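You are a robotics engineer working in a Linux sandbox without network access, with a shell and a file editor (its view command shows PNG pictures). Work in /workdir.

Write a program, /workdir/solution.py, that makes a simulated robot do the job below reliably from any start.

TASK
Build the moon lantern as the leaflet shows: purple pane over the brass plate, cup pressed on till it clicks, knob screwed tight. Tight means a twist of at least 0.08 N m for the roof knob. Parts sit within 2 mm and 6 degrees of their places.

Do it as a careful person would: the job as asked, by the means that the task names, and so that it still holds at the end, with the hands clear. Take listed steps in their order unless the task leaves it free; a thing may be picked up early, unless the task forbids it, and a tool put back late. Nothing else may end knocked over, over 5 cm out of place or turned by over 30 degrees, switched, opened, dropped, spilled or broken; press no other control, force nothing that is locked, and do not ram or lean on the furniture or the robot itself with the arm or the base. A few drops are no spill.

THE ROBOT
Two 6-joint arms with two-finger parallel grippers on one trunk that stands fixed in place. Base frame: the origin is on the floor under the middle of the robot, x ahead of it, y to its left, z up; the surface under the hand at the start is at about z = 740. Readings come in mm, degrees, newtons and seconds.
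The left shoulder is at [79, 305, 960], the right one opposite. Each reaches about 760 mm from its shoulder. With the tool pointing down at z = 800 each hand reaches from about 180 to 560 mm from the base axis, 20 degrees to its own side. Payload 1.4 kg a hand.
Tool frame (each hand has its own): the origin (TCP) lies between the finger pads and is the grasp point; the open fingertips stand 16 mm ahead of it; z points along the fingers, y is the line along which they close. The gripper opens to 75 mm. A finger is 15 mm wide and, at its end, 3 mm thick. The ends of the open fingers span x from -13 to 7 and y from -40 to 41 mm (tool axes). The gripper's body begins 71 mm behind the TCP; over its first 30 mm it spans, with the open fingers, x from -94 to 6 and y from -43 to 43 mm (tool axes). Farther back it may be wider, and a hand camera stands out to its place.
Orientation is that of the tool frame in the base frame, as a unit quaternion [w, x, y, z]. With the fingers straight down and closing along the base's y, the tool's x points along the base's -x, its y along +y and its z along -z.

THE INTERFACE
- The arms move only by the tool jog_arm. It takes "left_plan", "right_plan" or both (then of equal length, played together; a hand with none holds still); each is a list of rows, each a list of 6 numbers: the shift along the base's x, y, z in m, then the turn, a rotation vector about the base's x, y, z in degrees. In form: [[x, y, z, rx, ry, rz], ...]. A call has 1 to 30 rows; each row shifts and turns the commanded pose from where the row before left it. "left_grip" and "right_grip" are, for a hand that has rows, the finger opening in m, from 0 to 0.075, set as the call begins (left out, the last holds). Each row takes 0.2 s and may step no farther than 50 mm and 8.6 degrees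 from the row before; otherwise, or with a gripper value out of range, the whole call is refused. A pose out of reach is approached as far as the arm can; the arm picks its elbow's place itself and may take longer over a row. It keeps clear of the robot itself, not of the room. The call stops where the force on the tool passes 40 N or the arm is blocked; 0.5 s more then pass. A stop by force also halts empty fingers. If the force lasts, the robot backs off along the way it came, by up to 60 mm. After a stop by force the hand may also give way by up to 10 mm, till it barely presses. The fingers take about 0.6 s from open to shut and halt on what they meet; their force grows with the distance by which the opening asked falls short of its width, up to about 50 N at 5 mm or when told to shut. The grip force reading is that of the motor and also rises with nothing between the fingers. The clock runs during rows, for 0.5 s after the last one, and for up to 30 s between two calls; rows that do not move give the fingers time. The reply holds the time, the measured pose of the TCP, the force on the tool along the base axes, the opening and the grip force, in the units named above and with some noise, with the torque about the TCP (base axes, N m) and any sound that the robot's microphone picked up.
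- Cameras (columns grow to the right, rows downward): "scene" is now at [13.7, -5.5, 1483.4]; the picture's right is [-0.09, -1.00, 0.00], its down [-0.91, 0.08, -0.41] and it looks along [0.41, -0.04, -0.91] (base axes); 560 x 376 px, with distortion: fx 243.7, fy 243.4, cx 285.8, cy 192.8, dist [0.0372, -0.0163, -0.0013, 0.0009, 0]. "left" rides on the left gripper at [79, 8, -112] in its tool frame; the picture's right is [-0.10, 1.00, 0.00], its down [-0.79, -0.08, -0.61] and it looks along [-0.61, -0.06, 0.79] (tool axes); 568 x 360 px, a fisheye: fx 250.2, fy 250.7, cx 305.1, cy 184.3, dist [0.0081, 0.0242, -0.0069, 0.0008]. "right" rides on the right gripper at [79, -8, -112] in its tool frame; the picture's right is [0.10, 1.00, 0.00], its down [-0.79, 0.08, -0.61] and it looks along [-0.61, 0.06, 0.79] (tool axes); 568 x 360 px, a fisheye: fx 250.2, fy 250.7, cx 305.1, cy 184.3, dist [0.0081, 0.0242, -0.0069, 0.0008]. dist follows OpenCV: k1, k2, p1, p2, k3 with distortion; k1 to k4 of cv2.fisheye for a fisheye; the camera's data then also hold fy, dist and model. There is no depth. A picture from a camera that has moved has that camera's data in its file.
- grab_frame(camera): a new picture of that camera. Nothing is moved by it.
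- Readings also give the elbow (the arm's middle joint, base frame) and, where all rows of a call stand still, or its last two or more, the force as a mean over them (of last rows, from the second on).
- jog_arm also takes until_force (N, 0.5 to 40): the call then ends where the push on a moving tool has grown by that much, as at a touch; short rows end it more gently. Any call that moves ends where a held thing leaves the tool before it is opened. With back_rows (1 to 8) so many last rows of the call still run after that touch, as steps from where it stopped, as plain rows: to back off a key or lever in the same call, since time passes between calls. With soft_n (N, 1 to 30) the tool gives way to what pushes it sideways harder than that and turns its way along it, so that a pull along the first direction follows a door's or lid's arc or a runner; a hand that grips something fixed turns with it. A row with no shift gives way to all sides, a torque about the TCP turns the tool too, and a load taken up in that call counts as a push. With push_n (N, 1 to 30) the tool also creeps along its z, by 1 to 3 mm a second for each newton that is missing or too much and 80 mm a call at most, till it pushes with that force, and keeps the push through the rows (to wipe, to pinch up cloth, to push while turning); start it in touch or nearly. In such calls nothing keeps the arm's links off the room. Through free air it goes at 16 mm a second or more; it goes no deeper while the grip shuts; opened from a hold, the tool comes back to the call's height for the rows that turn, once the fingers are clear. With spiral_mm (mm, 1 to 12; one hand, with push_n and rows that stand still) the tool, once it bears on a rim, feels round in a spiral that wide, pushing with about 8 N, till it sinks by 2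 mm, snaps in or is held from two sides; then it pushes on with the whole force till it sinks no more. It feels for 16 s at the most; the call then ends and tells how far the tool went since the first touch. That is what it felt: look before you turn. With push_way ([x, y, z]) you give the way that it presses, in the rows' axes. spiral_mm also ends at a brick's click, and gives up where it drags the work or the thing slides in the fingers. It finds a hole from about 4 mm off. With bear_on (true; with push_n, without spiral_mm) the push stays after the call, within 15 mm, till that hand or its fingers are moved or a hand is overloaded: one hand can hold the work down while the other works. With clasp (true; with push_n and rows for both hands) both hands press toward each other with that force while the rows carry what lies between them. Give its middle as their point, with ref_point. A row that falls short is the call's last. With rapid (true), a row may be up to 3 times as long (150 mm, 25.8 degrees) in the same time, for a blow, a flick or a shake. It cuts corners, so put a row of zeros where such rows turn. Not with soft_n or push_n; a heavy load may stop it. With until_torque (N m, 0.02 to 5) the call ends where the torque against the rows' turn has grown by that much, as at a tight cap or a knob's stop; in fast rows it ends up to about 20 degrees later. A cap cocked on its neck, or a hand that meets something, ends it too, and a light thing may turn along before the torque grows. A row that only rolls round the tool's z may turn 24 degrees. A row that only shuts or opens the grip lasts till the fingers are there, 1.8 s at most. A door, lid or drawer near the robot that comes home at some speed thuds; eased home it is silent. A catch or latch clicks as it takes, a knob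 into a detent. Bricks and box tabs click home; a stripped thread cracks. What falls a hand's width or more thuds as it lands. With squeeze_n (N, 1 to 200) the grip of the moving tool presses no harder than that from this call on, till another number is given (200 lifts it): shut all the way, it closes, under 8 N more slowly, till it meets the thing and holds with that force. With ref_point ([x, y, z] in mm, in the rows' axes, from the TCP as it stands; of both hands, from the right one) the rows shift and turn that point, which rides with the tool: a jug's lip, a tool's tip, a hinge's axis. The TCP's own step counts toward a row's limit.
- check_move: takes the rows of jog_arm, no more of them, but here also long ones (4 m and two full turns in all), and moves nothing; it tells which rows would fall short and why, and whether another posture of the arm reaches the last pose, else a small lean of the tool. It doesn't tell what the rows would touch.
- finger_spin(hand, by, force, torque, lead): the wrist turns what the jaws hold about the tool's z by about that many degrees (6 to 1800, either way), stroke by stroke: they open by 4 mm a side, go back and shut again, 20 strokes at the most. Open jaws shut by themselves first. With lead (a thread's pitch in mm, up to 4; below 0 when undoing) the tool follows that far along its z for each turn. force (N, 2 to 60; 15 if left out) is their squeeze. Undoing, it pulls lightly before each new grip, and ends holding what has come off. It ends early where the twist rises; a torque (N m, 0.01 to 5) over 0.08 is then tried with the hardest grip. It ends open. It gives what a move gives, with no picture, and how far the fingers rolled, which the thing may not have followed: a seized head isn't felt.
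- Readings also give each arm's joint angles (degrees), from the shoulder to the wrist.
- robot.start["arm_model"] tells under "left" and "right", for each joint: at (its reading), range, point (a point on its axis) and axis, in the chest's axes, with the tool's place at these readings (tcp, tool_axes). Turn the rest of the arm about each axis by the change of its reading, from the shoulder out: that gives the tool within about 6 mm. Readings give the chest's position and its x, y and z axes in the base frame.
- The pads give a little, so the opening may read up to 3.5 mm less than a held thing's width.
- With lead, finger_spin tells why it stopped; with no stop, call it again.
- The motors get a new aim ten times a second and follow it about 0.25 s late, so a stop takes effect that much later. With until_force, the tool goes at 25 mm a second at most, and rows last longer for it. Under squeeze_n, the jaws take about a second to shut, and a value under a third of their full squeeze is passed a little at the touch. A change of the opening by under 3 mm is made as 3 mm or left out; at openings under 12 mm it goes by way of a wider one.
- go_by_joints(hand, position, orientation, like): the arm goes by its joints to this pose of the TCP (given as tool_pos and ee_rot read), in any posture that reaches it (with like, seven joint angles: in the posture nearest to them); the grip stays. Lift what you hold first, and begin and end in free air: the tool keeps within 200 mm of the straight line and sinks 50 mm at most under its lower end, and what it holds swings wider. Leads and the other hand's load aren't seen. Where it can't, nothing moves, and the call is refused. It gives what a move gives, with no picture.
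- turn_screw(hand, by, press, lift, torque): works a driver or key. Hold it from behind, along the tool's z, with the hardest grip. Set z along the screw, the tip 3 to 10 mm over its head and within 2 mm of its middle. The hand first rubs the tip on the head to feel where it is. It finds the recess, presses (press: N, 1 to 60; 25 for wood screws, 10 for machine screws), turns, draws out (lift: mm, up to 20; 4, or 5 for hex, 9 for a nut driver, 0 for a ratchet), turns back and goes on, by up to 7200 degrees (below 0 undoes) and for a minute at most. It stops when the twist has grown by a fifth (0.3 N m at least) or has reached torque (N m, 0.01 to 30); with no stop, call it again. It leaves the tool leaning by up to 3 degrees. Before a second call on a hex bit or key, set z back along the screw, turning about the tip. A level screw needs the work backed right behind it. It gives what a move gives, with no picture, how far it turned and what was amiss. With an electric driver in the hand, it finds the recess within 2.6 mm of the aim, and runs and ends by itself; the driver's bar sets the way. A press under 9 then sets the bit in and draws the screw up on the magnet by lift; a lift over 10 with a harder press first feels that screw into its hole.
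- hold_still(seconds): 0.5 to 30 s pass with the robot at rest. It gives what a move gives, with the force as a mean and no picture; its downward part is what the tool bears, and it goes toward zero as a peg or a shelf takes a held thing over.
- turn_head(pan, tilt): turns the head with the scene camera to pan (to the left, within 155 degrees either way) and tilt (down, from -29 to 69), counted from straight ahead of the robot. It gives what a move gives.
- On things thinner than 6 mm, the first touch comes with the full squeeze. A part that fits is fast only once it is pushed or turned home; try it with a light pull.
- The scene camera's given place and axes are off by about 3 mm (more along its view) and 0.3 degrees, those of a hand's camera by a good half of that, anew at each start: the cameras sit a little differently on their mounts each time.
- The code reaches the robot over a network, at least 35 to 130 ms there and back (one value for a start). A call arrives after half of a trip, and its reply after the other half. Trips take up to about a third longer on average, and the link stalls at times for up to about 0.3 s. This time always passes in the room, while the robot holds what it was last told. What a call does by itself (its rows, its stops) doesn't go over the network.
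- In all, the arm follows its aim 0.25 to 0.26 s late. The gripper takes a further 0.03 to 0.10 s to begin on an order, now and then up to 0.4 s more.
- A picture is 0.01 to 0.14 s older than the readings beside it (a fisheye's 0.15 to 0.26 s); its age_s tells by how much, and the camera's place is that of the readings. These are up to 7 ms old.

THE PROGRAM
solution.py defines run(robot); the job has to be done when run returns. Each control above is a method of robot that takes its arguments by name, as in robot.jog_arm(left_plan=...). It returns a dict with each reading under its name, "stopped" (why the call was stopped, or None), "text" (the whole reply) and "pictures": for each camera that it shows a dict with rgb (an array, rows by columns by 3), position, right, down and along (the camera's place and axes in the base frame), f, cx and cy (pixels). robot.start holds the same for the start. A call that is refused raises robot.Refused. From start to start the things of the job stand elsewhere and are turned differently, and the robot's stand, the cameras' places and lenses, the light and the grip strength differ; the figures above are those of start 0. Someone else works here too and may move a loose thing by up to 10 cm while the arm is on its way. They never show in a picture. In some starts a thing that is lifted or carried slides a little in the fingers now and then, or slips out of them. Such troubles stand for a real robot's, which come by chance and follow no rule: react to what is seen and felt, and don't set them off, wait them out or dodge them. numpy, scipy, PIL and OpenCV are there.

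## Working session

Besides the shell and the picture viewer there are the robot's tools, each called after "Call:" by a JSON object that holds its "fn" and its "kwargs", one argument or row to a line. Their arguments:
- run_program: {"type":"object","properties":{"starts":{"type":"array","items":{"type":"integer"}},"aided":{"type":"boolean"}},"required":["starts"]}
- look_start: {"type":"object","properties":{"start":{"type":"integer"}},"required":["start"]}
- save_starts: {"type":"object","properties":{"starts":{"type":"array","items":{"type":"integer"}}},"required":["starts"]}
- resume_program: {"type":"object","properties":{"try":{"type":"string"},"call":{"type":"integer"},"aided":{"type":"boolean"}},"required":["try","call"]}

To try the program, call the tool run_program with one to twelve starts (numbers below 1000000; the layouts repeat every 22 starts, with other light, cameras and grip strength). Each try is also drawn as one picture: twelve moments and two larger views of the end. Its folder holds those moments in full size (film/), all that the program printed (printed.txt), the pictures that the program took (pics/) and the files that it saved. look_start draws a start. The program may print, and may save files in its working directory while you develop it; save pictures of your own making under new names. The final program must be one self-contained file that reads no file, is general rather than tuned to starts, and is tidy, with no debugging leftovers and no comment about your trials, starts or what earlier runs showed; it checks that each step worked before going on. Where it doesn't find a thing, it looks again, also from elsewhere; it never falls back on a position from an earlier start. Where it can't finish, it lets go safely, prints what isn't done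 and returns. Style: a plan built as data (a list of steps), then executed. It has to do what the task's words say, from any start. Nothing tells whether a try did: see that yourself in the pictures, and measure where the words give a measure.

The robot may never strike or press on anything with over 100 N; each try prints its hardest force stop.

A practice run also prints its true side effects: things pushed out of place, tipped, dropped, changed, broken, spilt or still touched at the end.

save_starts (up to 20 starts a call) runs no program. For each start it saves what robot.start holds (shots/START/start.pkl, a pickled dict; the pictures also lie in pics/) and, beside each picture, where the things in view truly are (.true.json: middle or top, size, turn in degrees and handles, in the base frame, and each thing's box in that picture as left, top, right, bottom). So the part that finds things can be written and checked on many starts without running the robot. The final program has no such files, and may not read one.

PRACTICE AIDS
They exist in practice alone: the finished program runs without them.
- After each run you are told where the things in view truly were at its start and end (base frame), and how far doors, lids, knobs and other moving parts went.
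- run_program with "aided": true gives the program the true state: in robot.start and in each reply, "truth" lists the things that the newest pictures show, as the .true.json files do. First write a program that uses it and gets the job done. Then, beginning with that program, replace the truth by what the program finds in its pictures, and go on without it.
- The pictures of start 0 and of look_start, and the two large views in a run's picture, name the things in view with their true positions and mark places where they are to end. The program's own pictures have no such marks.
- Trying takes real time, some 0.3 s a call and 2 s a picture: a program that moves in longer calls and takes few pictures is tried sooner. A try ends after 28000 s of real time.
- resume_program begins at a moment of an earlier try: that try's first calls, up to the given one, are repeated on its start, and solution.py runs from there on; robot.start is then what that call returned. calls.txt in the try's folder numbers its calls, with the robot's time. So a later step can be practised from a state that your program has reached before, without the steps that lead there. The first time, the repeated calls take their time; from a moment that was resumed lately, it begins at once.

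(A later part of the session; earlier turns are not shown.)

```bash
cd /workdir && cat src/d_picture.py src/h_eyes.py
```

```text
# ---------------------------------------------------------------- pictures

TURNS = 8


class Picture:
    """One picture with its lens, and maps of where it shows each colour and edges of each direction."""

    def __init__(self, camera, data):
        self.camera, self.rgb = camera, np.asarray(data["rgb"])
        self.focal = np.array([data["f"], data.get("fy", data["f"])])
        self.centre = np.array([data["cx"], data["cy"]])
        self.lens, self.fisheye = np.asarray(data["dist"], float), data["model"] == "fisheye"
        left, _, right = np.linalg.svd(np.array([data["right"], data["down"], data["along"]]).T)
        self.told = pose(left @ right, data["position"])
        self.size = np.array(self.rgb.shape[1::-1])
        self.light = ((np.arange(256) / 255) ** 2.2).astype(np.float32)[self.rgb]
        self.maps = {}

    def project(self, points):
        k = self.lens
        if self.fisheye:
            radius = np.hypot(points[..., 0], points[..., 1]) + 1e-9
            angle = np.arctan2(radius, points[..., 2])
            a2 = angle * angle
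            scale = angle * (1 + a2 * (k[0] + a2 * (k[1] + a2 * (k[2] + a2 * k[3])))) / radius
            return points[..., :2] * scale[..., None] * self.focal + self.centre
        x, y = (np.clip(points[..., i] / np.maximum(points[..., 2], 1), -2, 2) for i in (0, 1))
        r2 = x * x + y * y
        scale = 1 + r2 * (k[0] + r2 * (k[1] + r2 * k[4]))
        return np.stack([x * scale + 2 * k[2] * x * y + k[3] * (r2 + 2 * x * x),
                         y * scale + k[2] * (r2 + 2 * y * y) + 2 * k[3] * x * y], -1) * self.focal + self.centre

    def shows(self, points):
        pixels = self.project(points)
        ahead = unit(points)[..., 2] > 0.45
        return ahead & (pixels > 4).all(-1) & (pixels < self.size - 5).all(-1)

    def sample(self, image, pixels):
        pixels = pixels.astype(np.float32)
        return cv2.remap(image, pixels[..., 0], pixels[..., 1], cv2.INTER_LINEAR)

    def table_colour(self, eye, known=None):
        """The commonest tint where the table must be, or the known one if too little of it is in view."""
        x, y = np.meshgrid(np.arange(340, 700, 6.0), np.arange(-450, 550, 6.0))
        points = apply(inv(eye), np.stack([x, y, 0 * x + TABLE], -1))
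        shown = self.shows(points)
        values = self.sample(self.rgb, self.project(points))[shown].astype(np.float32) / 255
        values = values[(values[:, 1] > 0.25) & (values[:, 1] > 1.03 * values[:, [0, 2]].max(1))]
        if known is not None and len(values) < 1500 or not len(values):
            return TABLE_COLOUR if known is None else known
        return np.median(values, 0)

    def classify(self, table):
        gains = (TABLE_COLOUR / table / 255).astype(np.float32)
        balanced = self.rgb * gains
        glare = np.clip((self.rgb.min(2, keepdims=True) - np.float32(225)) / 25, 0, 1)
        hsv = cv2.cvtColor(balanced + glare * (balanced.max(2, keepdims=True) - balanced), cv2.COLOR_RGB2HSV)
        channels = ((hsv[..., 0] + 130) % 360 - 130, hsv[..., 1].copy(), hsv[..., 2].copy())
        self.colour = np.zeros((len(COLOURS) + 1,) + self.rgb.shape[:2], np.float32)
        for image, ranges in zip(self.colour, COLOURS.values()):
            depth = [np.minimum(c - low, high - c) / soft for c, (low, high), soft in zip(channels, ranges, (7, 0.1, 0.1))]
            np.clip(np.minimum(np.minimum(depth[0], depth[1]), depth[2]) + 0.5, 0, 1, out=image)

    def stack(self, blur):
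        """The colour maps followed by the edge maps, blurred and flattened."""
        if not self.maps:
            smooth = cv2.GaussianBlur(self.rgb.astype(np.float32), (0, 0), 0.7)
            gx, gy = (cv2.Sobel(smooth, -1, *order, scale=1 / 8) for order in ((1, 0), (0, 1)))
            total = np.ones((1, 3), np.float32)
            xx, yy, xy = (cv2.transform(a * b, total) for a, b in ((gx, gx), (gy, gy), (gx, gy)))
            same, differ = (xx - yy) / (xx + yy + 60), 2 * xy / (xx + yy + 60)
            angles = np.arange(TURNS, dtype=np.float32) * np.float32(2 * np.pi / TURNS)
            self.maps[0] = [*self.colour] + [same * np.cos(a) + differ * np.sin(a) for a in angles]
        if blur not in self.maps:
            self.maps[blur] = np.array([cv2.GaussianBlur(m, (0, 0), blur) for m in self.maps[0]]).ravel()
        return self.maps[blur]

    def flat_index(self, channel, pixels):
        column = np.clip(np.rint(pixels[..., 0]).astype(int), 0, self.size[0] - 1)
        row = np.clip(np.rint(pixels[..., 1]).astype(int), 0, self.size[1] - 1)
        return (channel * self.size[1] + row) * self.size[0] + column

    def edges_near(self, pixels, normals, reach):
        """Along each normal: the offset of the likeliest edge, and its contrast (zero where there is none)."""
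        offsets = np.arange(-reach - 1.5, reach + 1.51, 0.5)
        line = pixels[:, None] + offsets[None, :, None] * normals[:, None]
        aside = normals[:, None, ::-1] * [0.8, -0.8]
        profile = sum(self.sample(self.light, line + k * aside) for k in (-1, 0, 1)) / 3
        slope = norm(profile[:, 2:] - profile[:, :-2], axis=2) / np.sqrt(profile.mean((1, 2)) + 0.01)[:, None]
        before, here, after, offsets = slope[:, :-2], slope[:, 1:-1], slope[:, 2:], offsets[2:-2]
        merit = (here >= before) * (here >= after) * here / (here + 0.12) * np.exp(-0.5 * (offsets / reach) ** 2)
        best, rows = merit.argmax(1), np.arange(len(pixels))
        a, b, c = before[rows, best], here[rows, best], after[rows, best]
        offset = offsets[best] + 0.25 * np.clip((a - c) / np.minimum(a - 2 * b + c, -1e-9), -1, 1)
        return offset, b * (merit[rows, best] > 0)


def hidden(eye, points, bodies):
    """Which of the points lie behind one of the bodies, each given as pose, shape and margin."""
    behind = np.zeros(len(points), bool)
    way = unit(points - eye)
    for place, shape, margin in bodies:
        to = apply(place, shape.middle) - eye
        near = np.flatnonzero(~behind & (to @ to - np.maximum(way @ to, 0) ** 2 < (shape.radius + margin) ** 2))
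        if len(near):
            back = inv(place)
            behind[near] = shape.hit(apply(back, eye), apply(back, points[near]), margin)[0] < 1
    return behind


class Outline:
    """The points on a thing's edges that a camera should see, with the colour due on either side of each."""

    def __init__(self, picture, shape, seen_from, bodies):
        eye = inv(seen_from)[:3, 3]
        view = eye - shape.points
        one, other = (shape.n1 * view).sum(1), (shape.n2 * view).sum(1)
        keep = np.flatnonzero(np.where(shape.sharp, (one > 0) | (other > 0), one * other < 0))
        keep = keep[shape.hit(eye, shape.points[keep], -0.15)[0] > 1]
        self.whole = len(keep)
        keep = keep[picture.shows(apply(seen_from, shape.points[keep]))]
        keep = keep[~hidden(np.zeros(3), apply(seen_from, shape.points[keep]), bodies)]
        points, along, view = shape.points[keep], shape.along[keep], view[keep]
        across = unit(np.cross(view, along)) * (norm(view, axis=1) / picture.focal[0])[:, None]
        pixels = picture.project(apply(seen_from, points))
        ahead = picture.project(apply(seen_from, points + along)) - pixels
        normals = unit(ahead)[:, ::-1] * [1, -1]
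        normals *= np.sign(((picture.project(apply(seen_from, points + across)) - pixels) * normals).sum(1))[:, None]
        solid = shape.hit(eye, np.vstack([points + k * across for k in (0.4, -0.4, 1.6, -1.6)]))[1].reshape(4, -1)
        rim = (solid[:2] < 0).any(0)
        gaps = pixels[None] - pixels[:, None]
        crowded = ((np.abs((gaps * normals[:, None]).sum(2)) < 2.2) & (np.abs(normals @ normals.T) > 0.8)
                   & (np.abs((gaps * unit(ahead)[:, None]).sum(2)) < np.maximum(2.5, 2.5 * norm(ahead, axis=1))[:, None])
                   & (norm(np.cross(points[None] - points[:, None], along[:, None]), axis=2) > 1.5)).any(1)
        use = (rim | ~crowded) & (norm(ahead, axis=1) * norm(view, axis=1) > 0.15 * picture.focal[0])
        self.share = len(keep) / max(self.whole, 1)
        self.points, self.normals, self.rim = points[use], normals[use], rim[use]
        self.sides = shape.colours[solid[2:, use]]
        self.pixel_mm = norm(view[use], axis=1) / picture.focal[0]

    def pixels(self, picture, seen_from):
        """Where the points fall, and how that changes with a twist of the thing."""
        points = apply(seen_from, self.points)
        pixels = picture.project(points)
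        rate = np.stack([(picture.project(points + 0.01 * axis) - pixels) / 0.01 for axis in seen_from[:3, :3].T], -1)
        return pixels, np.concatenate([rate, np.cross(self.points[:, None], rate)], -1)

    def probes(self, pixels):
        """Places, maps and weights whose weighted sum is high where the thing is: its edges, and its colour inside only."""
        angle = np.arctan2(self.normals[:, 1], self.normals[:, 0])
        edge = len(COLOURS) + 1 + np.rint(angle / np.pi * TURNS).astype(int) % TURNS
        own = np.where(self.sides < 0, self.sides[::-1], self.sides)
        weight = np.where(self.sides < 0, -0.5, 0.5 + 0.3 * self.rim) * (own >= 0)
        return (np.stack([pixels, pixels + 1.6 * self.normals, pixels - 1.6 * self.normals], 1),
                np.c_[edge, own.T % (len(COLOURS) + 1)], np.c_[0.5 + 0.5 * self.rim, weight.T])


# ---------------------------------------------------------------- looking

class Eyes:
    """Takes pictures and keeps the belief true to them."""

    def __init__(self, robot, belief):
        self.robot, self.belief = robot, belief
        self.tables, self.table, self.plate = {}, None, np.zeros(4)
        for post, place in zip(POSTS, RACK_OF_POSTS):
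            belief.join(post, "post rack", place, PLAY["post"])
        for pane, place in zip(PANES, RACK_OF_PANES):
            belief.join(pane, "pane rack", place, PLAY["racked pane"])
        for hand in HANDS:
            self.sight(hand, robot.start).fit_jaws()

    def sight(self, camera, reply=None):
        picture = Picture(camera, (reply or self.robot.grab_frame(camera=camera))["pictures"][camera])
        if camera == "scene":
            self.belief.head = picture.told
        self.tables[camera] = picture.table_colour(self.belief.camera(camera)[0], self.tables.get(camera))
        picture.classify(self.tables[camera])
        return Sight(self.belief, picture)

    def look(self, camera, within=1e4, skip=()):
        """Fits all that lies near a camera to a new picture. Gives the sight, with each seen thing's match."""
        belief, sight = self.belief, self.sight(camera)
        eye = belief.camera(camera)[0][:3, 3]
        names = [n for n in belief.local if n not in ("leaflet", *skip) and norm(belief.pose(n)[:3, 3] - eye) < within]
        sight.matches = sight.fit(names)
        if sight.matches.get("base", 0) > 0.6:
            self.find_plate(sight)
        return sight

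    def map_table(self, sight):
        """The table's top, as the distance of each cell of the grid from its rim."""
        bare = (sight.from_above(0, 0)[0] > 0.5).astype(np.uint8)
        _, labels, sizes, _ = cv2.connectedComponentsWithStats(cv2.morphologyEx(bare, cv2.MORPH_OPEN, np.ones((3, 3))))
        cells = np.argwhere(labels == 1 + sizes[1:, -1].argmax())[:, ::-1]
        top = cv2.fillConvexPoly(np.zeros_like(bare), cv2.convexHull(cells.astype(np.int32)), 1)
        self.table = CELL * cv2.distanceTransform(np.pad(top, 1), cv2.DIST_L2, 5)[1:-1, 1:-1]

    def discover(self, sight, name, region):
        """Finds a thing in a region of the table, and in which order a rack holds its panes. Tells whether it did."""
        belief, new = self.belief, name not in self.belief.local
        if not sight.find(name, region & (self.table > 0)):
            return False
        if name == "base":
            self.plate *= 0
            self.find_plate(sight)
        if name == "pane rack" and new:
            face = np.array([[x, 0, z] for x in range(-32, 33, 8) for z in range(40, 95, 6)])
            tints = [[sight.tint(colour, apply(belief.pose(slot), face), [slot])[0] for slot in PANES] for colour in PANES]
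            for pane, slot in zip(PANES, linear_sum_assignment(tints, maximize=True)[1]):
                belief.join(pane, name, RACK_OF_PANES[slot], PLAY["racked pane"])
        if name == "post rack" and new and belief.pose(name)[1, 0] > 0:
            belief.put(name, belief.pose(name) @ turn(z=180), spread(4, 4, 0, 0, 0, 2))
        if belief.children(name):
            sight.fit(belief.family(name))
        return True

    def find_plate(self, sight):
        """Keeps the base's frame turned to the side on which the pictures so far have shown most brass."""
        base = self.belief.pose("base")
        self.plate += [sight.tint("brass", apply(base @ quarter, PLATE), ["base"])[0] for quarter in QUARTERS]
        side = int(self.plate.argmax())
        if side:
            self.belief.relabel("base", QUARTERS[side])
            self.plate = np.roll(self.plate, -side)
```

```bash
cd /workdir && cat src/e_belief.py
```

```text
# ---------------------------------------------------------------- what is where

ARM_ERRORS = {  # mean and standard deviation: of the joints' errors, of the shoulder's place and of the camera's
    "offset": (0, np.radians([0.4, 0.5, 0.5, 2.2, 2.2, 2.2])),
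    "flex": (np.radians([0.4, 0, 0.5, 0.75]), np.radians([0.25] * 4)),
    "drift": (0, np.radians([0.12] * 3 + [0.16] * 3)),
    "jitter": (0, np.radians([0.04] * 3 + [0.07] * 3)),
    "shoulder": (spread(0, 0, -2, 0, -0.8, 0), spread(3, 3, 3, 0.15, 0.35, 0)),
    "mount": (0, spread(1.2, 1.2, 2.4, 0.17, 0.17, 0.17)),
}
BACKLASH = np.array([0.6, 0, 0, 0, 0.33, 0.13])  # the share of a small lead of its command by which a reading runs ahead
NAMES = (*RESTS, *POSTS, *PANES, "jaws")
ON_TABLE = spread(0, 0, 0.15, 0.05, 0.05, 0)


class Belief:
    """A Kalman filter over the arms' errors, the cameras' errors and the poses of all things."""

    def __init__(self, arms):
        self.arms, self.block, means, sizes = arms, {}, [], []
        blocks = {(hand, key): error for hand in HANDS for key, error in ARM_ERRORS.items()}
        blocks.update({name: (0, np.zeros(6)) for name in NAMES}, scene=(0, spread(3, 3, 5, 0.3, 0.3, 0.3)))
        for key, (mean, size) in blocks.items():
            self.block[key] = slice(len(sizes), len(sizes) + len(size))
            means += list(mean + 0 * size)
            sizes += list(size)
        self.x, self.sizes = np.array(means), np.array(sizes)
        carry = np.eye(len(sizes))
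        for hand, arm in arms.items():  # the joints' errors turn a tool far more than they shift it
            carry[self.block[hand, "shoulder"], self.block[hand, "offset"]][:3] = -arm.chain.jacobian(arm.q)[:3]
        self.cov = carry * self.sizes ** 2 @ carry.T
        self.local, self.holder, self.parent, self.seat = {}, {}, {}, {}
        self.head = None

    # ---- arms and cameras

    def joint_errors(self, hand, q):
        """The matrix that turns the state into the differences between true and read joint angles."""
        points, axes, tool = self.arms[hand].chain.links(q)
        rows = np.zeros((6, len(self.x)))
        for key in ("offset", "drift", "jitter"):
            rows[:, self.block[hand, key]] = np.eye(6)
        levers = np.cross(axes[1:5], points[1:5] - apply(tool, [-40, 0, -90]))[:, 2]
        rows[1:5, self.block[hand, "flex"]] = np.diag(levers / [400, 400, 150, 150])
        return rows

    def posture(self, hand):
        """The true joint angles."""
        arm = self.arms[hand]
        return arm.q + BACKLASH * (arm.q - arm.aim).clip(-0.009, 0.009) + self.joint_errors(hand, arm.q) @ self.x

    def reading_for(self, hand, true):
        errors = self.joint_errors(hand, true - self.x[self.block[hand, "offset"]]) @ self.x
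        return true - errors + self.x[self.block[hand, "jitter"]]

    def footing(self, hand):
        """How a whole arm lies off its given place."""
        origin = self.arms[hand].chain.origin
        return shift(*origin) @ twist(self.x[self.block[hand, "shoulder"]]) @ shift(*-origin)

    def links(self, hand, true):
        """Where the joints' points, their axes and the tool truly are in true postures."""
        (points, axes, tool), footing = self.arms[hand].chain.links(true), self.footing(hand)
        return apply(footing, points), axes @ footing[:3, :3].T, footing @ tool

    def tool(self, hand, rate=False):
        """The true pose of a tool; with rate, also how it twists with the state."""
        points, axes, tool = self.links(hand, self.posture(hand))
        if not rate:
            return tool
        change = np.vstack([np.cross(points, axes).T, axes.T]) @ self.joint_errors(hand, self.arms[hand].q)
        change[:, self.block[hand, "shoulder"]] = adjoint(shift(*points[0]))
        return tool, change

    def solve(self, hand, tool):
        """The true joint angles for true tool poses, and how many degrees they keep from the limits."""
        chain = self.arms[hand].chain
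        true, room = chain.solve(inv(self.footing(hand)) @ tool)
        return true, np.minimum(room + 3, chain.room(true - self.x[self.block[hand, "offset"]]))

    def arm_touched(self, hand):
        """A touch takes up the play in the joints, and bends the arm."""
        block = self.block[hand, "jitter"]
        self.cov[block, block] += np.diag(np.radians([0.2, 0.15, 0.15, 0.25, 0.25, 0.2]) ** 2)

    def arm_moved(self, hand, by):
        """Errors that belong to one posture fade as the arm leaves it."""
        jitter = 0.95 * np.exp(-np.abs(by) / 0.01 - norm(by) / 0.05)
        for key, kept in (("drift", np.full(6, np.exp(-norm(by) / 0.8))), ("jitter", jitter)):
            block = self.block[hand, key]
            self.x[block] *= kept
            self.cov[block] *= kept[:, None]
            self.cov[:, block] *= kept
            self.cov[block, block] += np.diag(self.sizes[block] ** 2 * (1 - kept ** 2))

    def frame(self, key, local, hand):
        """The pose of something fixed to a hand or to the room, and how it twists with the state."""
        place, change = self.tool(hand, rate=True) if hand else (np.eye(4), np.zeros((6, len(self.x))))
        place = place @ local @ twist(self.x[self.block[key]])
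        change[:, self.block[key]] += adjoint(place)
        return place, change

    def camera(self, name):
        if name == "scene":
            return self.frame("scene", self.head, None)
        return self.frame((name, "mount"), self.arms[name].mount, name)

    # ---- things

    def thing(self, name):
        return self.frame(name, self.local[name], self.holder.get(name))

    def pose(self, name):
        hand = self.holder.get(name)
        return (self.tool(hand) if hand else np.eye(4)) @ self.local[name] @ twist(self.x[self.block[name]])

    def middle(self, name):
        return apply(self.pose(name), shape_of(name).middle)

    def bodies(self, skip=()):
        return [(self.pose(name), shape_of(name)) for name in self.local if name not in skip]

    def children(self, name):
        return [child for child in NAMES if self.parent.get(child) == name]

    def family(self, name):
        return [name] + [member for child in self.children(name) for member in self.family(child)]

    def root(self, name):
        return self.root(self.parent[name]) if name in self.parent else name

    def assign(self, name, local, change, noise):
        """Gives a thing a new pose, whose error is change times the state's error, plus noise. Its contents go along."""
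        block = self.block[name]
        self.local[name], self.x[block] = local, 0
        rows = change @ self.cov
        own = rows @ change.T + noise
        self.cov[block], self.cov[:, block] = rows, rows.T
        self.cov[block, block] = own
        for child in self.children(name):
            self.join(child, name, *self.seat[child])

    @staticmethod
    def noise(place, sizes, about):
        carry = adjoint(inv(place) @ about) * sizes
        return carry @ carry.T

    def put(self, name, place, sizes):
        """A thing stands alone on the table."""
        self.holder.pop(name, None)
        self.parent.pop(name, None)
        about = shift(*apply(place, shape_of(name).middle)[:2], TABLE)
        self.assign(name, place, np.zeros((6, len(self.x))), self.noise(place, sizes + ON_TABLE, about))

    def join(self, name, parent, offset, sizes):
        """A thing sits in another one."""
        self.holder.pop(name, None)
        self.parent[name], self.seat[name] = parent, (offset, sizes)
        if parent in self.holder:
            self.holder[name] = self.holder[parent]
        if parent in self.local:
            change = np.zeros((6, len(self.x)))
            change[:, self.block[parent]] = adjoint(inv(offset))
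            self.assign(name, self.local[parent] @ twist(self.x[self.block[parent]]) @ offset, change, np.diag(sizes ** 2))

    def take(self, name, hand, grasp):
        """The fingers close: they centre and square the thing, and leave the rest of its pose as it was."""
        (place, change), (tool, tool_change) = self.thing(name), self.tool(hand, rate=True)
        free = np.array([1, 0, 1, 0, 1, 0])
        local = inv(grasp @ twist(free * untwist(inv(grasp) @ inv(place) @ tool)))
        change = adjoint(inv(local)) @ (free[:, None] * (adjoint(inv(tool)) @ (change - tool_change)))
        self.parent.pop(name, None)
        self.holder[name] = hand
        self.assign(name, local, change, self.noise(local, spread(0.7, 0.2, 0.7, 0.4, 1.0, 0.4), np.eye(4)))

    def set_down(self, name, place):
        """A held thing comes to rest on the table, in this pose or nearly."""
        about = shift(*apply(place, shape_of(name).middle)[:2], TABLE)
        level = np.array([1, 1, 0, 0, 0, 1])[:, None] * (adjoint(inv(about)) @ self.thing(name)[1])
        self.holder.pop(name)
        self.assign(name, place, adjoint(inv(place) @ about) @ level, self.noise(place, spread(3, 3, 0, 0, 0, 3) + ON_TABLE, about))

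    def relabel(self, name, by):
        """The same thing in the same spot, with its frame turned to another of its like sides."""
        change = np.zeros((6, len(self.x)))
        change[:, self.block[name]] = adjoint(inv(by))
        for child in self.children(name):
            self.seat[child] = (inv(by) @ self.seat[child][0], self.seat[child][1])
        self.assign(name, self.local[name] @ twist(self.x[self.block[name]]) @ by, change, 0)

    def forget(self, name):
        """A thing, and all that sits in it, is no longer known to be anywhere."""
        for member in self.family(name):
            self.local.pop(member, None)
            self.holder.pop(member, None)
        self.parent.pop(name, None)

    def loosen(self, name, sizes):
        """A thing, and all that sits in it, may have moved: on the table, or in the fingers."""
        hand = self.holder.get(name)
        about = self.tool(hand) if hand else shift(*self.middle(name)[:2], TABLE)
        if name in self.parent:
            about = self.pose(name)
        carry = np.zeros((len(self.x), 6))
        for member in self.family(name):
            carry[self.block[member]] = adjoint(inv(self.pose(member)) @ about) * sizes
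        self.cov += carry @ carry.T

    def copy(self):
        return [part.copy() for part in (self.x, self.cov, self.local, self.holder, self.parent, self.seat)]

    def restore(self, saved):
        self.x, self.cov, self.local, self.holder, self.parent, self.seat = (part.copy() for part in saved)

    def hand_bodies(self, hand, tool=None):
        arm = self.arms[hand]
        tool = self.tool(hand) if tool is None else tool
        return [(tool @ shift(y=side * arm.width / 2), shape) for side, shape in FINGERS] + [(tool, PALM)]

    def arm_bodies(self, hand):
        arm = self.arms[hand]
        points, axes, _ = self.links(hand, self.posture(hand))
        bodies = self.hand_bodies(hand) + [(self.tool(hand) @ arm.mount, CAMERA)]
        for start, end in (points[1:3], points[2:4]):
            way = unit(end - start)
            bodies.append((pose(np.c_[np.cross(axes[1], way), axes[1], way], start), LINK))
        return bodies


# ---------------------------------------------------------------- fitting things to pictures

class Sight:
    """Fits the belief to one picture."""

    def __init__(self, belief, picture):
        self.belief, self.picture = belief, picture
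        self.random = np.random.default_rng(0)

    def relative(self, names):
        """Each thing's pose as the camera sees it, and how these twist with the state."""
        eye, eye_change = self.belief.camera(self.picture.camera)
        things = [self.belief.thing(name) for name in names]
        return ([inv(eye) @ place for place, _ in things],
                np.vstack([adjoint(inv(place)) @ (change - eye_change) for place, change in things]))

    def robot_bodies(self):
        bodies = [(np.eye(4), STAND, 6.0)]
        for hand in HANDS * ("jaws" not in self.belief.local):
            own = hand == self.picture.camera
            bodies += [(p, s, 2.0 if own else 6.0) for p, s in (self.belief.hand_bodies if own else self.belief.arm_bodies)(hand)]
        return bodies

    def outlines(self, names):
        belief = self.belief
        back = inv(belief.camera(self.picture.camera)[0])
        places = {name: back @ belief.pose(name) for name in belief.local}
        robot = [(back @ place, shape, margin) for place, shape, margin in self.robot_bodies()]
        outlines = {}
        for name in names:
            shape = shape_of(name)
            if self.picture.shows(apply(places[name], shape.points[::7])).any():
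                others = [(place, shape_of(n), -0.3 if belief.root(n) == belief.root(name) else 1.0)
                          for n, place in places.items() if n != name]
                outline = Outline(self.picture, shape, places[name], robot + others)
                if outline.rim.sum() >= 8:
                    outlines[name] = outline
        return outlines

    def search(self, outlines):
        """Tries poses as widely as they are in doubt, and moves the belief to the one that matches best."""
        belief, picture = self.belief, self.picture
        places, change = self.relative(list(outlines))
        values, vectors = np.linalg.eigh(change @ belief.cov @ change.T)
        vectors, sizes = vectors[:, values > 1e-10], np.sqrt(values[values > 1e-10])
        probes, moves = [], []
        for k, (outline, place) in enumerate(zip(outlines.values(), places)):
            pixels, rate = outline.pixels(picture, place)
            probes.append(outline.probes(pixels))
            moves.append(rate @ (vectors * sizes)[6 * k:6 * k + 6])
        chosen = self.random.permutation(sum(map(len, moves)))[:160]
        spots, channels, weights = (np.concatenate(column)[chosen] for column in zip(*probes))
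        moves = np.concatenate(moves)[chosen]
        _, reach, modes = np.linalg.svd(moves.reshape(2 * len(chosen), -1), full_matrices=False)
        reach /= np.sqrt(len(chosen))
        modes, reach = modes[reach > 0.4][:7], reach[reach > 0.4][:7]
        if not len(reach):
            return
        moves = (moves @ modes.T).reshape(-1, len(reach))
        stages = ((2.5, int(np.clip(40 * reach[0] ** 2, 300, 2500)), 9.0), (2.5, 300, 3.0), (2.5, 200, 1.5),
                  (0.8, 300, 1.2), (0.8, 200, 0.6))
        best = np.zeros((1, len(reach)))
        for blur, count, step in stages[0 if reach[0] > 1.5 else 3:]:
            width = np.minimum(1.2, step / reach) if step < 9 else 1.2
            trials = best[self.random.integers(len(best), size=count)] + width * self.random.normal(size=(count, len(reach)))
            trials = np.vstack([best, trials])
            at = spots + (trials @ moves.T).reshape(len(trials), -1, 1, 2)
            score = (picture.stack(blur)[picture.flat_index(channels, at)] * weights).sum((1, 2)) / len(chosen)
            best = trials[np.argsort(0.004 * (trials ** 2).sum(1) - score)[:8]]
        belief.x += belief.cov @ change.T @ (vectors / sizes) @ (modes.T @ best[0])

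    def measure(self, outline, place, reach):
        """The normal equations that the edges near an outline give for a twist of the thing, and how well it matches."""
        pixels, rate = outline.pixels(self.picture, place)
        offset, contrast = self.picture.edges_near(pixels, outline.normals, reach)
        rows = (rate * outline.normals[..., None]).sum(1)
        sigma = np.hypot(0.3, 0.2 / outline.pixel_mm)
        clear = contrast ** 2 / (contrast ** 2 + 0.04 ** 2)
        weight = clear * (0.5 + 0.5 * outline.rim) / (1 + (offset / (sigma * reach)) ** 2) ** 1.5
        weight *= min(1, 40 / len(pixels)) / sigma ** 2
        spots, channels, signs = outline.probes(pixels)
        tint = self.picture.colour.ravel()[self.picture.flat_index(channels[:, 1:], spots[:, 1:])]
        inside = signs[:, 1:] > 0
        met = clear * np.exp(-0.5 * (offset / (2.2 * sigma)) ** 2)
        match = np.sqrt(np.average(met, weights=0.15 + outline.rim) * min(1, 0.15 + tint[inside].sum() / max(inside.sum(), 1)))
        normal, middle = rows.T @ (rows * weight[:, None]), outline.points.mean(0)
        bias = np.hypot(0.12, 0.3 * outline.pixel_mm.mean())
        lever = np.sqrt(((outline.points - middle) ** 2).sum(1).mean())
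        carry = adjoint(shift(*middle)) * np.repeat([bias, 0.6 * bias / lever], 3)
        damp = inv(np.eye(6) + normal @ carry @ carry.T)
        return damp @ normal, damp @ rows.T @ (weight * offset), match

    def fit(self, names, least=0.6):
        """Fits the things together and keeps what the well matched ones tell. Gives each seen thing's match."""
        belief, before = self.belief, self.belief.x.copy()
        outlines = self.outlines(names)
        if outlines:
            self.search(outlines)
            outlines = self.outlines(names)
        if not outlines:
            belief.x = before
            return {}
        size = 6 * len(outlines)
        for reach in (4, 4, 3, 3, 2, 2, 1.5, 1.5):
            places, change = self.relative(list(outlines))
            information, pull, matches = np.zeros((size, size)), np.zeros(size), {}
            for k, (name, outline) in enumerate(outlines.items()):
                block = slice(6 * k, 6 * k + 6)
                normal, gradient, matches[name] = self.measure(outline, places[k], reach)
                if matches[name] > (least if reach < 2 else least / 2):
                    information[block, block], pull[block] = normal, gradient
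            gain = belief.cov @ change.T @ inv(np.eye(size) + information @ change @ belief.cov @ change.T)
            belief.x = before + gain @ (pull + information @ change @ (belief.x - before))
        belief.cov -= gain @ information @ change @ belief.cov
        belief.cov = (belief.cov + belief.cov.T) / 2
        self.shares = {name: outline.share for name, outline in outlines.items()}
        return matches

    def fit_jaws(self):
        """The wide open fingers tell how a hand's camera sits on its mount."""
        self.belief.holder["jaws"] = self.picture.camera
        self.belief.assign("jaws", np.eye(4), np.zeros((6, len(self.belief.x))), 0)
        self.fit(["jaws"], 0.3)
        self.belief.forget("jaws")

    def tint(self, colour, points, skip):
        """How much of a colour those of the points show that are in view, and how many these are."""
        belief, picture = self.belief, self.picture
        eye = belief.camera(picture.camera)[0]
        bodies = self.robot_bodies() + [(place, shape, 1.0) for place, shape in belief.bodies(skip)]
        points = apply(inv(eye), points)[~hidden(eye[:3, 3], points, bodies)]
        pixels = picture.project(points[picture.shows(points)])
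        if not len(pixels):
            return 0.0, 0
        return float(picture.sample(picture.colour[list(COLOURS).index(colour)], pixels[None]).mean()), len(pixels)

    # ---- finding things anew

    def from_above(self, channel, height, skip=()):
        """A colour map laid flat at a height, on the table's grid, and where it is in plain view."""
        belief, picture = self.belief, self.picture
        eye = belief.camera(picture.camera)[0]
        points = np.dstack([*GRID, np.full(GRID[0].shape, TABLE + height)])
        seen = apply(inv(eye), points)
        cover = np.zeros(picture.rgb.shape[:2], np.uint8)
        for place, shape in belief.bodies(skip) + [body[:2] for body in self.robot_bodies()]:
            corners = apply(inv(eye) @ place, shape.points)
            corners = corners[unit(corners)[:, 2] > 0.2]
            if len(corners) > 2:
                cv2.fillConvexPoly(cover, cv2.convexHull(np.rint(picture.project(corners)).astype(np.int32)), 255)
        pixels = picture.project(seen)
        plain = picture.shows(seen) & (picture.sample(cv2.dilate(cover, np.ones((3, 3))), pixels) == 0)
        return picture.sample(picture.colour[channel], pixels) * plain, plain

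    def guesses(self, name, region):
        """Lists of likely poses, one list for each place where the thing's colour lies amid bare table."""
        shape, found = shape_of(name), []
        for rest, yaws, height in RESTS[name]:
            skip = self.belief.family(name)
            (own, plain), (table, _) = (self.from_above(c, height, skip) for c in (shape.colours[0], 0))
            half = int(shape.radius / CELL) + 5
            for yaw in yaws:
                place = turn(z=yaw) @ shift(*-apply(rest, shape.middle)[:2]) @ rest
                inner = np.zeros((2 * half + 1,) * 2, np.float32)
                for corners in shape.corners:
                    cells = np.rint(16 * (apply(place, corners)[:, :2] / CELL + half)).astype(np.int32)
                    cv2.fillConvexPoly(inner, cv2.convexHull(cells), 1, shift=4)
                ring = cv2.dilate(inner, np.ones((7, 7))) - cv2.dilate(inner, np.ones((3, 3)))
                inner, ring = inner / inner.sum(), ring / ring.sum()
                filled = cv2.filter2D(own * region, -1, inner - ring / 2)
                score = np.maximum(filled, 0) * (0.2 + cv2.filter2D(table + np.float32(0.4) * ~plain, -1, ring))
                found.append((score, place))
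        for _ in range(3):
            peaks = [(score.max(), np.unravel_index(score.argmax(), score.shape), place) for score, place in found]
            peaks.sort(key=lambda peak: -peak[0])
            if peaks[0][0] < 0.1:
                return
            yield [shift(GRID[0][cell], GRID[1][cell], TABLE) @ place for value, cell, place in peaks[:12]
                   if value > (0.6 if shape.radius < 40 else 0.85) * peaks[0][0]]
            cell = peaks[0][1]
            for score, _ in found:
                score[np.hypot(GRID[0] - GRID[0][cell], GRID[1] - GRID[1][cell]) < shape.radius] = 0

    def find(self, name, region):
        """Looks for a thing in a region of the table. Gives its match, or zero."""
        belief, saved, best = self.belief, self.belief.copy(), (0.62, None)
        before, radius = belief.pose(name) if name in belief.local else None, shape_of(name).radius
        doubt = 6 if radius < 150 else 20
        for places in self.guesses(name, region):
            for place in places:
                if before is not None and name in SYMMETRY:
                    turned_by = yaw_of(place) - yaw_of(before)
                    place = place @ turn(z=wrap(turned_by, SYMMETRY[name]) - turned_by)
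                belief.restore(saved)
                belief.put(name, place, spread(doubt, doubt, 0, 0, 0, 12 if radius < 40 else 5))
                match = self.fit([name], 0.4).get(name, 0)
                if match > best[0]:
                    best = (match, belief.copy())
            if best[0] > 0.8:
                break
        belief.restore(best[1] or saved)
        return best[0] if best[1] else 0.0


CELL = 4.0
GRID = np.meshgrid(np.arange(100, 940, CELL), np.arange(-700, 760, CELL))
```

```bash
cd /workdir && cat src/f_arm.py src/i_skills.py
```

```text
# ---------------------------------------------------------------- driving an arm

class Trouble(Exception):
    """Something did not go as planned."""


STILL = np.radians([0.06, 0.1, 0.2, 0.2, 0.2, 0.3])  # smaller moves are left out, as a joint would jump past them
STROKE = np.radians([0.8, 1.3, 1.3, 1.3, 1.1, 1.1])  # after a move this long, a joint trails by its usual lag
STIFFNESS = np.array([90, 90, 90, 25, 10, 10]) * 1e3  # N mm per radian
SHOULDER = np.eye(6)[1]


class Arm:
    """Sends joint paths as rows, leading each joint by its friction, and keeps the readings."""

    def __init__(self, robot, hand):
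        self.robot, self.hand, self.chain = robot, hand, Chain(robot.start, hand)
        self.belief, self.q, self.slack, self.friction = None, None, np.zeros(6), np.ones(6)
        self.read(robot.start)
        self.aim = self.q.copy()
        self.mount = inv(self.chain.tool(self.q)) @ Picture(hand, robot.start["pictures"][hand]).told

    def read(self, reply):
        q = self.chain.joints(reply[self.hand + "_joint angles"])
        rate = self.chain.jacobian(q)[:3]
        miss = reply[self.hand + "_tool_pos"] - self.chain.tool(q)[:3, 3]
        q = q + rate.T @ np.linalg.solve(rate @ rate.T + 200 ** 2 * np.eye(3), miss)
        if self.belief:
            self.slack = np.clip(self.slack + (q - self.q) / np.radians(0.25), -1, 1)
            self.belief.arm_moved(self.hand, q - self.q)
        self.q, self.width, self.reply = q, reply[self.hand + "_width"], reply

    def lag(self, q):
        """How far friction, which grows with the weight that a joint bears, keeps it behind its command."""
        points, axes, tool = self.chain.links(q)
        shoulder, elbow, wrist = np.cross(axes[1], points[1:4] - [points[4], points[4], tool[:3, 3]])[:, 2]
        return self.friction * np.radians([0.55, max(shoulder / 260, 0.7), max(elbow / 240, 0.9),
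                                           0.95 + max(wrist, 0) / 370, 0.95, 0.95])

    def send(self, aims, pace=1.0, rest=0, grip=None, **options):
        """Leads the command through the given postures. Gives the last reply."""
        path = [self.aim]
        for aim in aims:
            tools = self.chain.tool(np.linspace(path[-1], aim, 9))
            way = norm(np.diff(tools[:, :3, 3], axis=0), axis=1).max()
            angle = np.degrees(norm(np.diff(tools[:, :3, :3], axis=0), axis=(1, 2)).max() / np.sqrt(2))
            path += list(np.linspace(path[-1], aim, 1 + max(1, int(np.ceil(8 * max(way / 45, angle / 8) / pace))))[1:])
        path += [path[-1]] * rest
        tools = self.chain.tool(np.array(path))
        rows = [[*(b[:3, 3] - a[:3, 3]) / 1000, *np.degrees(rotvec(b[:3, :3] @ a[:3, :3].T))] for a, b in zip(tools, tools[1:])]
        if grip is not None:
            options[self.hand + "_grip"] = grip / 1000
        for first in range(0, len(rows), 30):
            self.read(self.robot.jog_arm(**{self.hand + "_plan": rows[first:first + 30]}, **options))
            self.aim = path[min(first + 30, len(rows))]
            if self.reply["stopped"]:
                self.aim = self.q.copy()
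                break
        return self.reply

    def follow(self, postures, free=True, **options):
        """Moves through true postures and then takes the lead off. In free air, it learns from what is left over."""
        belief, aims, stroke = self.belief, [], np.zeros(6)
        true, here, slack, lead = belief.posture(self.hand), self.q, self.slack, self.aim - self.q
        for goal in postures:
            moving = np.abs(goal - true) > STILL
            sign = np.where(moving, np.sign(goal - true), slack)
            stroke = stroke * (sign == slack) + moving * np.abs(goal - true)
            true, slack = np.where(moving, goal, true), sign
            wanted = np.where(moving, self.lag(here) * slack, lead)
            if np.abs(wanted - lead).max() > 0.01:
                aims.append(here + 0.2 * lead + 0.8 * wanted)
            here = np.where(moving, belief.reading_for(self.hand, goal), here)
            lead = np.where(moving, self.lag(here) * slack, lead)
            aims.append(here + lead)
        reply = self.send(aims + [aims[-1]] * 2 + [here], **options)
        if reply["stopped"] or np.abs(self.q - here).max() > 0.09 and free:
            self.aim = self.q.copy()
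            raise Trouble(f"the {self.hand} arm was held up ({reply['stopped']})")
        self.slack = np.where(stroke > STROKE / 2, slack, self.slack)
        if free:
            short = (here - self.q) * (stroke > STROKE / 2)
            SHORT.append((self.hand, options.get("pace"), short * slack, stroke, self.friction, here))  #D
            self.friction = np.clip(self.friction + 0.06 * short * slack / self.lag(here), 0.6, 1.6)
            self.aim = self.aim - np.where(np.abs(short) > 0.4 * self.lag(here), 0.6, 0.3) * short
        return reply

    def sink(self, angle, rows=6):
        """Lowers the hand by the shoulder alone, so that no other joint jumps."""
        start = np.maximum(self.aim, self.q + 1.1 * self.lag(self.q)) * SHOULDER + self.aim * (1 - SHOULDER)
        return self.send([(self.aim + start) / 2, *np.linspace(start, start + SHOULDER * angle, rows)], rest=1)

    def press(self, force, point, rows=4):
        """Bears down on a point with about this force; with none, takes the load off."""
        wrench = np.r_[-force * UP, np.cross(point - self.chain.tool(self.q)[:3, 3], -force * UP)]
        lead = self.chain.jacobian(self.q).T @ wrench / STIFFNESS
        aim = self.q + lead + np.clip(2 * lead, -self.lag(self.q), self.lag(self.q))
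        return self.send(np.linspace(self.aim, aim, rows + 1)[1:], rest=1)

    def grip(self, width, **options):
        return self.send([], rest=1, grip=width, **options)


# ---------------------------------------------------------------- handling things

DOWN = turn(y=180)
PARKED = {hand: shift(130, side * 560, 1000) @ turn(z=side * 70) @ DOWN for hand, side in zip(HANDS, (1, -1))}
SWAYS = np.radians([[a, b, c] for a in (-1.5, 0, 1.5) for b in (-2.5, -1.2, 0, 1.2, 2.5) for c in (-2, -1, 0, 1, 2)])
HOVER = 5.0


class Hands:
    """Moves, picks and puts, with a look before and after each."""

    def __init__(self, robot):
        self.robot, self.arms = robot, {hand: Arm(robot, hand) for hand in HANDS}
        self.belief = Belief(self.arms)
        self.eyes = Eyes(robot, self.belief)
        for arm in self.arms.values():
            arm.belief = self.belief

    def held(self, hand):
        return next((self.belief.root(name) for name, holder in self.belief.holder.items() if holder == hand), None)

    def posture(self, hand, tool):
        posture, room = self.belief.solve(hand, tool)
        if room < 0:
            raise Trouble(f"the {hand} hand cannot reach {tool[:3, 3].round()}")
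        return posture

    def park(self, hand):
        if norm(self.belief.tool(hand)[:3, 3] - PARKED[hand][:3, 3]) > 60:
            self.travel(hand, PARKED[hand], alone=False)

    def travel(self, hand, tool, grip=None, alone=True, want=22.0):
        """Goes round whatever is in the way, after the other arm has made room."""
        belief, name = self.belief, self.held(hand)
        if alone:
            self.park(HANDS[hand == "left"])
        load = apply(inv(belief.tool(hand)) @ belief.pose(name), skin_of(belief, name)) if name else None
        room = Room(belief, hand, max(self.arms[hand].width, grip or 0), load, belief.family(name) if name else ())
        way, miss = room.path(belief.posture(hand), self.posture(hand, tool), want)
        note("travel", hand, tool[:3, 3].round(), len(way), round(miss, 1))  #D
        if miss > want / 2:
            raise Trouble(f"the {hand} hand has no free way to {tool[:3, 3].round()}")
        self.arms[hand].follow(way, pace=0.7 if name else 0.9, grip=grip)

    def glide(self, hand, tool, pace=0.25, **options):
        """Goes straight."""
        now = self.belief.tool(hand)
        way, turning = tool[:3, 3] - now[:3, 3], rotvec(tool[:3, :3] @ now[:3, :3].T)
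        shares = np.linspace(0, 1, 2 + int(norm(way) / 35 + norm(turning) / 0.3))[1:]
        postures = [self.posture(hand, pose(rot(k * turning) @ now[:3, :3], now[:3, 3] + k * way)) for k in shares]
        return self.arms[hand].follow(postures, pace=pace, **options)

    def come_in(self, hand, goal, point, way, run=14.0):
        """Comes to a posture along a way, after a run-up that lets every joint arrive sliding, from a known side."""
        chain = self.arms[hand].chain
        tool, outward = self.belief.links(hand, goal)[2], unit((point - chain.origin) * [1, 1, 0])
        turns = SWAYS @ np.array([outward, np.cross(UP, outward), UP])
        steps = np.linalg.solve(chain.jacobian(goal), np.c_[run * way + np.cross(turns, tool[:3, 3] - point), turns].T).T
        strokes = np.where([0, 1, 0, 0, 0, 0], steps, np.abs(steps)) / STROKE
        step = steps[(strokes.clip(-1, 1).sum(1) - 8 * norm(turns, axis=1) - 3 * np.abs(steps).max(1)).argmax()]
        self.arms[hand].follow([goal - step * min(1, 0.12 / np.abs(step).max()), goal], pace=0.14)

    def look(self, hand, *names):
        """A close look. The named things have to be where they are thought to be."""
        sight = self.eyes.look(hand, 420)
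        for name in names:
            if sight.matches.get(name, 1) < 0.42:
                raise Trouble(f"the {name} is not where it was")
        return sight

    def reach(self, name, hand, grasp):
        """Brings the open fingers round a thing."""
        belief, grip = self.belief, GRIPS[kind(name)]

        def at(back):
            return belief.pose(name) @ grasp @ shift(z=-back)

        def off(back):
            return (inv(at(back)) @ belief.tool(hand))[:3, 3]

        back = backing(belief, name, grasp)
        self.travel(hand, at(back + 10), grip=grip.width + 2 * grip.gap)
        self.look(hand, name)
        note("pick", name, off(back + 10))  #D
        if norm(off(back)[:2]) > 4:
            self.glide(hand, at(back - 4))
            self.look(hand, name)
        self.glide(hand, at(12))
        self.look(hand, name)
        for _ in range(4):
            self.come_in(hand, self.posture(hand, at(0)), at(0)[:3, 3], at(0)[:3, 2], 12)
            note("  at", off(0))  #D
            if norm(off(0)) < 2.2:
                break
        self.look(hand, name)

    def holds(self, name, hand):
        """Whether the fingers stand as far apart as the thing is wide."""
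        return -3 < self.arms[hand].width + 1 - GRIPS[kind(name)].width < (11 if name == "knob" else 3)

    def close_on(self, name, hand):
        self.arms[hand].grip(0, squeeze_n=200)
        note("  width", self.arms[hand].width)  #D
        if not self.holds(name, hand):
            raise Trouble(f"the fingers missed the {name}")

    def open_from(self, name, hand):
        arm = self.arms[hand]
        arm.press(0, self.belief.tool(hand)[:3, 3], 2)
        arm.grip(max(arm.width + 1, GRIPS[kind(name)].width) + 12)

    def draw_back(self, name, hand):
        tool = self.belief.tool(hand)
        self.glide(hand, tool @ shift(z=-backing(self.belief, name, inv(self.belief.pose(name)) @ tool)))

    def pick(self, name, hand, grasp):
        belief = self.belief
        self.reach(name, hand, grasp)
        self.close_on(name, hand)
        belief.take(name, hand, grasp)
        self.glide(hand, shift(z=GRIPS[kind(name)].lift) @ belief.tool(hand))
        belief.loosen(name, spread(0.7, 0, 0.7, 0.3, 1.5, 0.3))
        self.look(hand, name)

    def slide(self, rack, place):
        """Draws a rack over the table by a part that stands in it."""
        belief = self.belief
        _, hand, grasp, name = best_handle(belief, rack, place)
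        if not hand:
            raise Trouble(f"the {rack} cannot be moved")
        self.reach(name, hand, grasp)
        self.close_on(name, hand)
        before = inv(belief.tool(hand)) @ belief.pose(rack)
        self.glide(hand, place @ inv(before), pace=0.12, free=False)
        self.open_from(name, hand)
        after = belief.tool(hand) @ before @ belief.seat[name][0]
        belief.put(rack, shift(*after[:2, 3], TABLE) @ turn(z=yaw_of(after)) @ shift(z=belief.seat[name][0][2, 3])
                   @ inv(belief.seat[name][0]), spread(4, 4, 0, 0, 0, 3))
        self.look(hand)
        self.draw_back(name, hand)
        self.look(hand, rack)
        note("  slid", untwist(inv(place) @ belief.pose(rack)) * [1, 1, 1, 57, 57, 57])  #D

    def tool_for(self, name, place):
        """The tool pose that brings a held thing into a place."""
        return place @ inv(self.belief.pose(name)) @ self.belief.tool(self.belief.holder[name])

    def crossing(self, hand, place, fit, mouth):
        """How far off the tips of a held thing would meet the mouth's level if only the shoulder moved; their heights."""
        points, axes, _ = self.belief.links(hand, self.belief.posture(hand))
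        way = np.cross(axes[1], mouth[:3, 3] - points[1]) @ mouth[:3, :3]
        tips = apply(inv(mouth) @ place, fit.tips)
        return (tips - tips[:, 2:] * way / way[2])[:, :2] - fit.targets, tips[:, 2]

    def poised(self, hand, fit, mouth):
        """The pose just over a mouth from which the shoulder alone brings each tip into its place."""
        place = mouth @ turn(y=fit.tilt)
        place = shift(z=HOVER - self.crossing(hand, place, fit, mouth)[1].min()) @ place
        off = self.crossing(hand, place, fit, mouth)[0]
        if fit.tilt:
            place = mouth @ turn(z=-np.degrees(np.diff(off[:, 1])[0] / np.diff(fit.targets[:, 0])[0])) @ inv(mouth) @ place
        return mouth @ shift(*-self.crossing(hand, place, fit, mouth)[0].mean(0)) @ inv(mouth) @ place

    def line_up(self, name, fit, mouth, tries=12):
        """Brings a held thing over the mouth of its place, again and again until it is seen to be true to it."""
        belief, hand = self.belief, self.belief.holder[name]

        def true(attempt):
            off, heights = self.crossing(hand, belief.pose(name), fit, mouth())
            note("    line", off, heights)  #D
            return norm(off / fit.within, axis=1).max() < 1 + attempt / tries and heights.min() > 0.5

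        for attempt in range(tries):
            place = self.poised(hand, fit, mouth())
            self.come_in(hand, self.posture(hand, self.tool_for(name, place)), mouth()[:3, 3], -UP)
            if true(attempt) or attempt == 0:
                self.look(hand)
                if true(attempt):
                    return

    def dip(self, name, fit, mouth):
        """Lowers a lined-up thing, tip after tip. Tells whether all went in."""
        belief, hand = self.belief, self.belief.holder[name]
        arm, reach = self.arms[hand], norm((mouth[:3, 3] - self.arms[hand].chain.origin)[:2])
        for tip in ([np.min, np.max] if fit.tilt else [np.max]):
            for push in range(4):
                height = tip(self.crossing(hand, belief.pose(name), fit, mouth)[1])
                if height < -3:
                    break
                if push > 1 and height < 1 or push == 3:
                    return False
                arm.sink((max(height, 0) + 3) / reach)
                note("     dip", *self.crossing(hand, belief.pose(name), fit, mouth))  #D
        return True

    def jolted(self, name, parent):
        """After a touch the arm, the held thing and the work may all have given way a little."""
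        self.belief.arm_touched(self.belief.holder[name])
        self.belief.loosen(name, spread(0.3, 0, 0.3, 0.2, 0.5, 0.2))
        self.belief.loosen(self.belief.root(parent), spread(0.8, 0.8, 0, 0, 0, 0.5))

    def insert(self, name, parent, offset):
        """Carries a held thing to its place in another one and sets it in."""
        belief, hand, entry = self.belief, self.belief.holder[name], FITS[kind(name)].entry
        arm, aside = self.arms[hand], np.zeros(2)

        def place():
            return belief.pose(parent) @ offset

        def mouth():
            return place() @ shift(*aside, entry)

        def hover():
            return self.tool_for(name, shift(z=14) @ self.poised(hand, fit, mouth()))

        fit = FITS[kind(name)].towards(apply(inv(place()), arm.chain.origin))
        self.travel(hand, hover())
        self.look(hand, name, belief.root(parent))
        for attempt in range(12):
            self.line_up(name, fit, mouth)
            if self.dip(name, fit, mouth()):
                break
            note("   BLOCKED")  #D
            self.glide(hand, hover(), free=False)
            self.jolted(name, parent)
            aside = fit.within * 0.5 * np.sqrt(attempt) * [np.sin(2.4 * attempt), np.cos(2.4 * attempt)]
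        else:
            raise Trouble(f"the {name} does not go in")
        for height in np.arange(entry - 12, 0, -45):
            self.glide(hand, self.tool_for(name, shift(z=height) @ place()), free=False, pace=0.15)
            note("   down", untwist(inv(place()) @ belief.pose(name)) * [1, 1, 1, 57, 57, 57], truths(arm.reply, place()))  #D
        if (inv(place()) @ belief.pose(name))[2, 3] > 6:
            self.glide(hand, self.tool_for(name, place()), free=False, pace=0.15)
        for force in fit.forces:
            clicked = "snap" in arm.press(force, place()[:3, 3])["text"]
            note("   press", force, untwist(inv(place()) @ belief.pose(name)) * [1, 1, 1, 57, 57, 57], truths(arm.reply, place()))  #D
            if clicked:
                break
        if name == "cup" and not clicked:
            raise Trouble("the cup does not click")
        self.let_go(name, parent, offset)
        note("   after", untwist(inv(place()) @ belief.pose(name)) * [1, 1, 1, 57, 57, 57], truths(arm.reply, place()))  #D

    def put_down(self, name, place):
        """Carries a held thing to a place on the table."""
        belief, hand = self.belief, self.belief.holder[name]
        arm, middle = self.arms[hand], apply(place, shape_of(name).middle)

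        def height():
            return apply(belief.pose(name), SKINS[name])[:, 2].min() - TABLE

        self.travel(hand, self.tool_for(name, shift(z=18) @ place))
        self.look(hand, name)
        self.come_in(hand, self.posture(hand, self.tool_for(name, shift(z=4) @ place)), middle, -UP)
        for _ in range(4):
            before = height()
            arm.sink((max(before, 0) + 3) / norm((middle - arm.chain.origin)[:2]))
            note("   sink", before, height())  #D
            if height() < 2.5 and before - height() < 1:
                break
        middle_now = apply(belief.pose(name), shape_of(name).middle)
        self.let_go(name, offset=shift(*(middle_now - middle)[:2]) @ place)

    def let_go(self, name, parent=None, offset=None):
        belief, hand = self.belief, self.belief.holder[name]
        self.open_from(name, hand)
        if parent:
            belief.join(name, parent, offset, PLAY[kind(name)])
            belief.loosen(belief.root(name), spread(1.5, 1.5, 0, 0, 0, 1))
        else:
            belief.set_down(name, offset)
        self.draw_back(name, hand)
        self.look(hand, name)

    def stroke(self, name, hand, arc):
        """Takes a new grip on the knob and turns it through a run of grasps. Tells whether it resisted."""
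        belief, arm = self.belief, self.arms[hand]
        yaw = yaw_of(belief.pose("roof"))
        self.close_on(name, hand)
        try:
            reply = arm.follow(belief.solve(hand, shift(z=-1) @ arc[1:])[0], False, pace=0.6 if len(arc) > 6 else 0.2, until_torque=0.12)
        except Trouble:
            reply = arm.reply
        self.open_from(name, hand)
        belief.loosen("base", spread(1.5, 1.5, 0, 0, 0, 8))
        self.look(hand, name)
        twisted, followed = reply[hand + "_ft_torque"][2], wrap(yaw - yaw_of(belief.pose("roof")))
        note("  stroke", len(arc), twisted, followed, reply["stopped"], truths(reply, belief.pose(name), 20))  #D
        return bool(reply["stopped"]) or twisted > 0.17 or followed > 2.5
```

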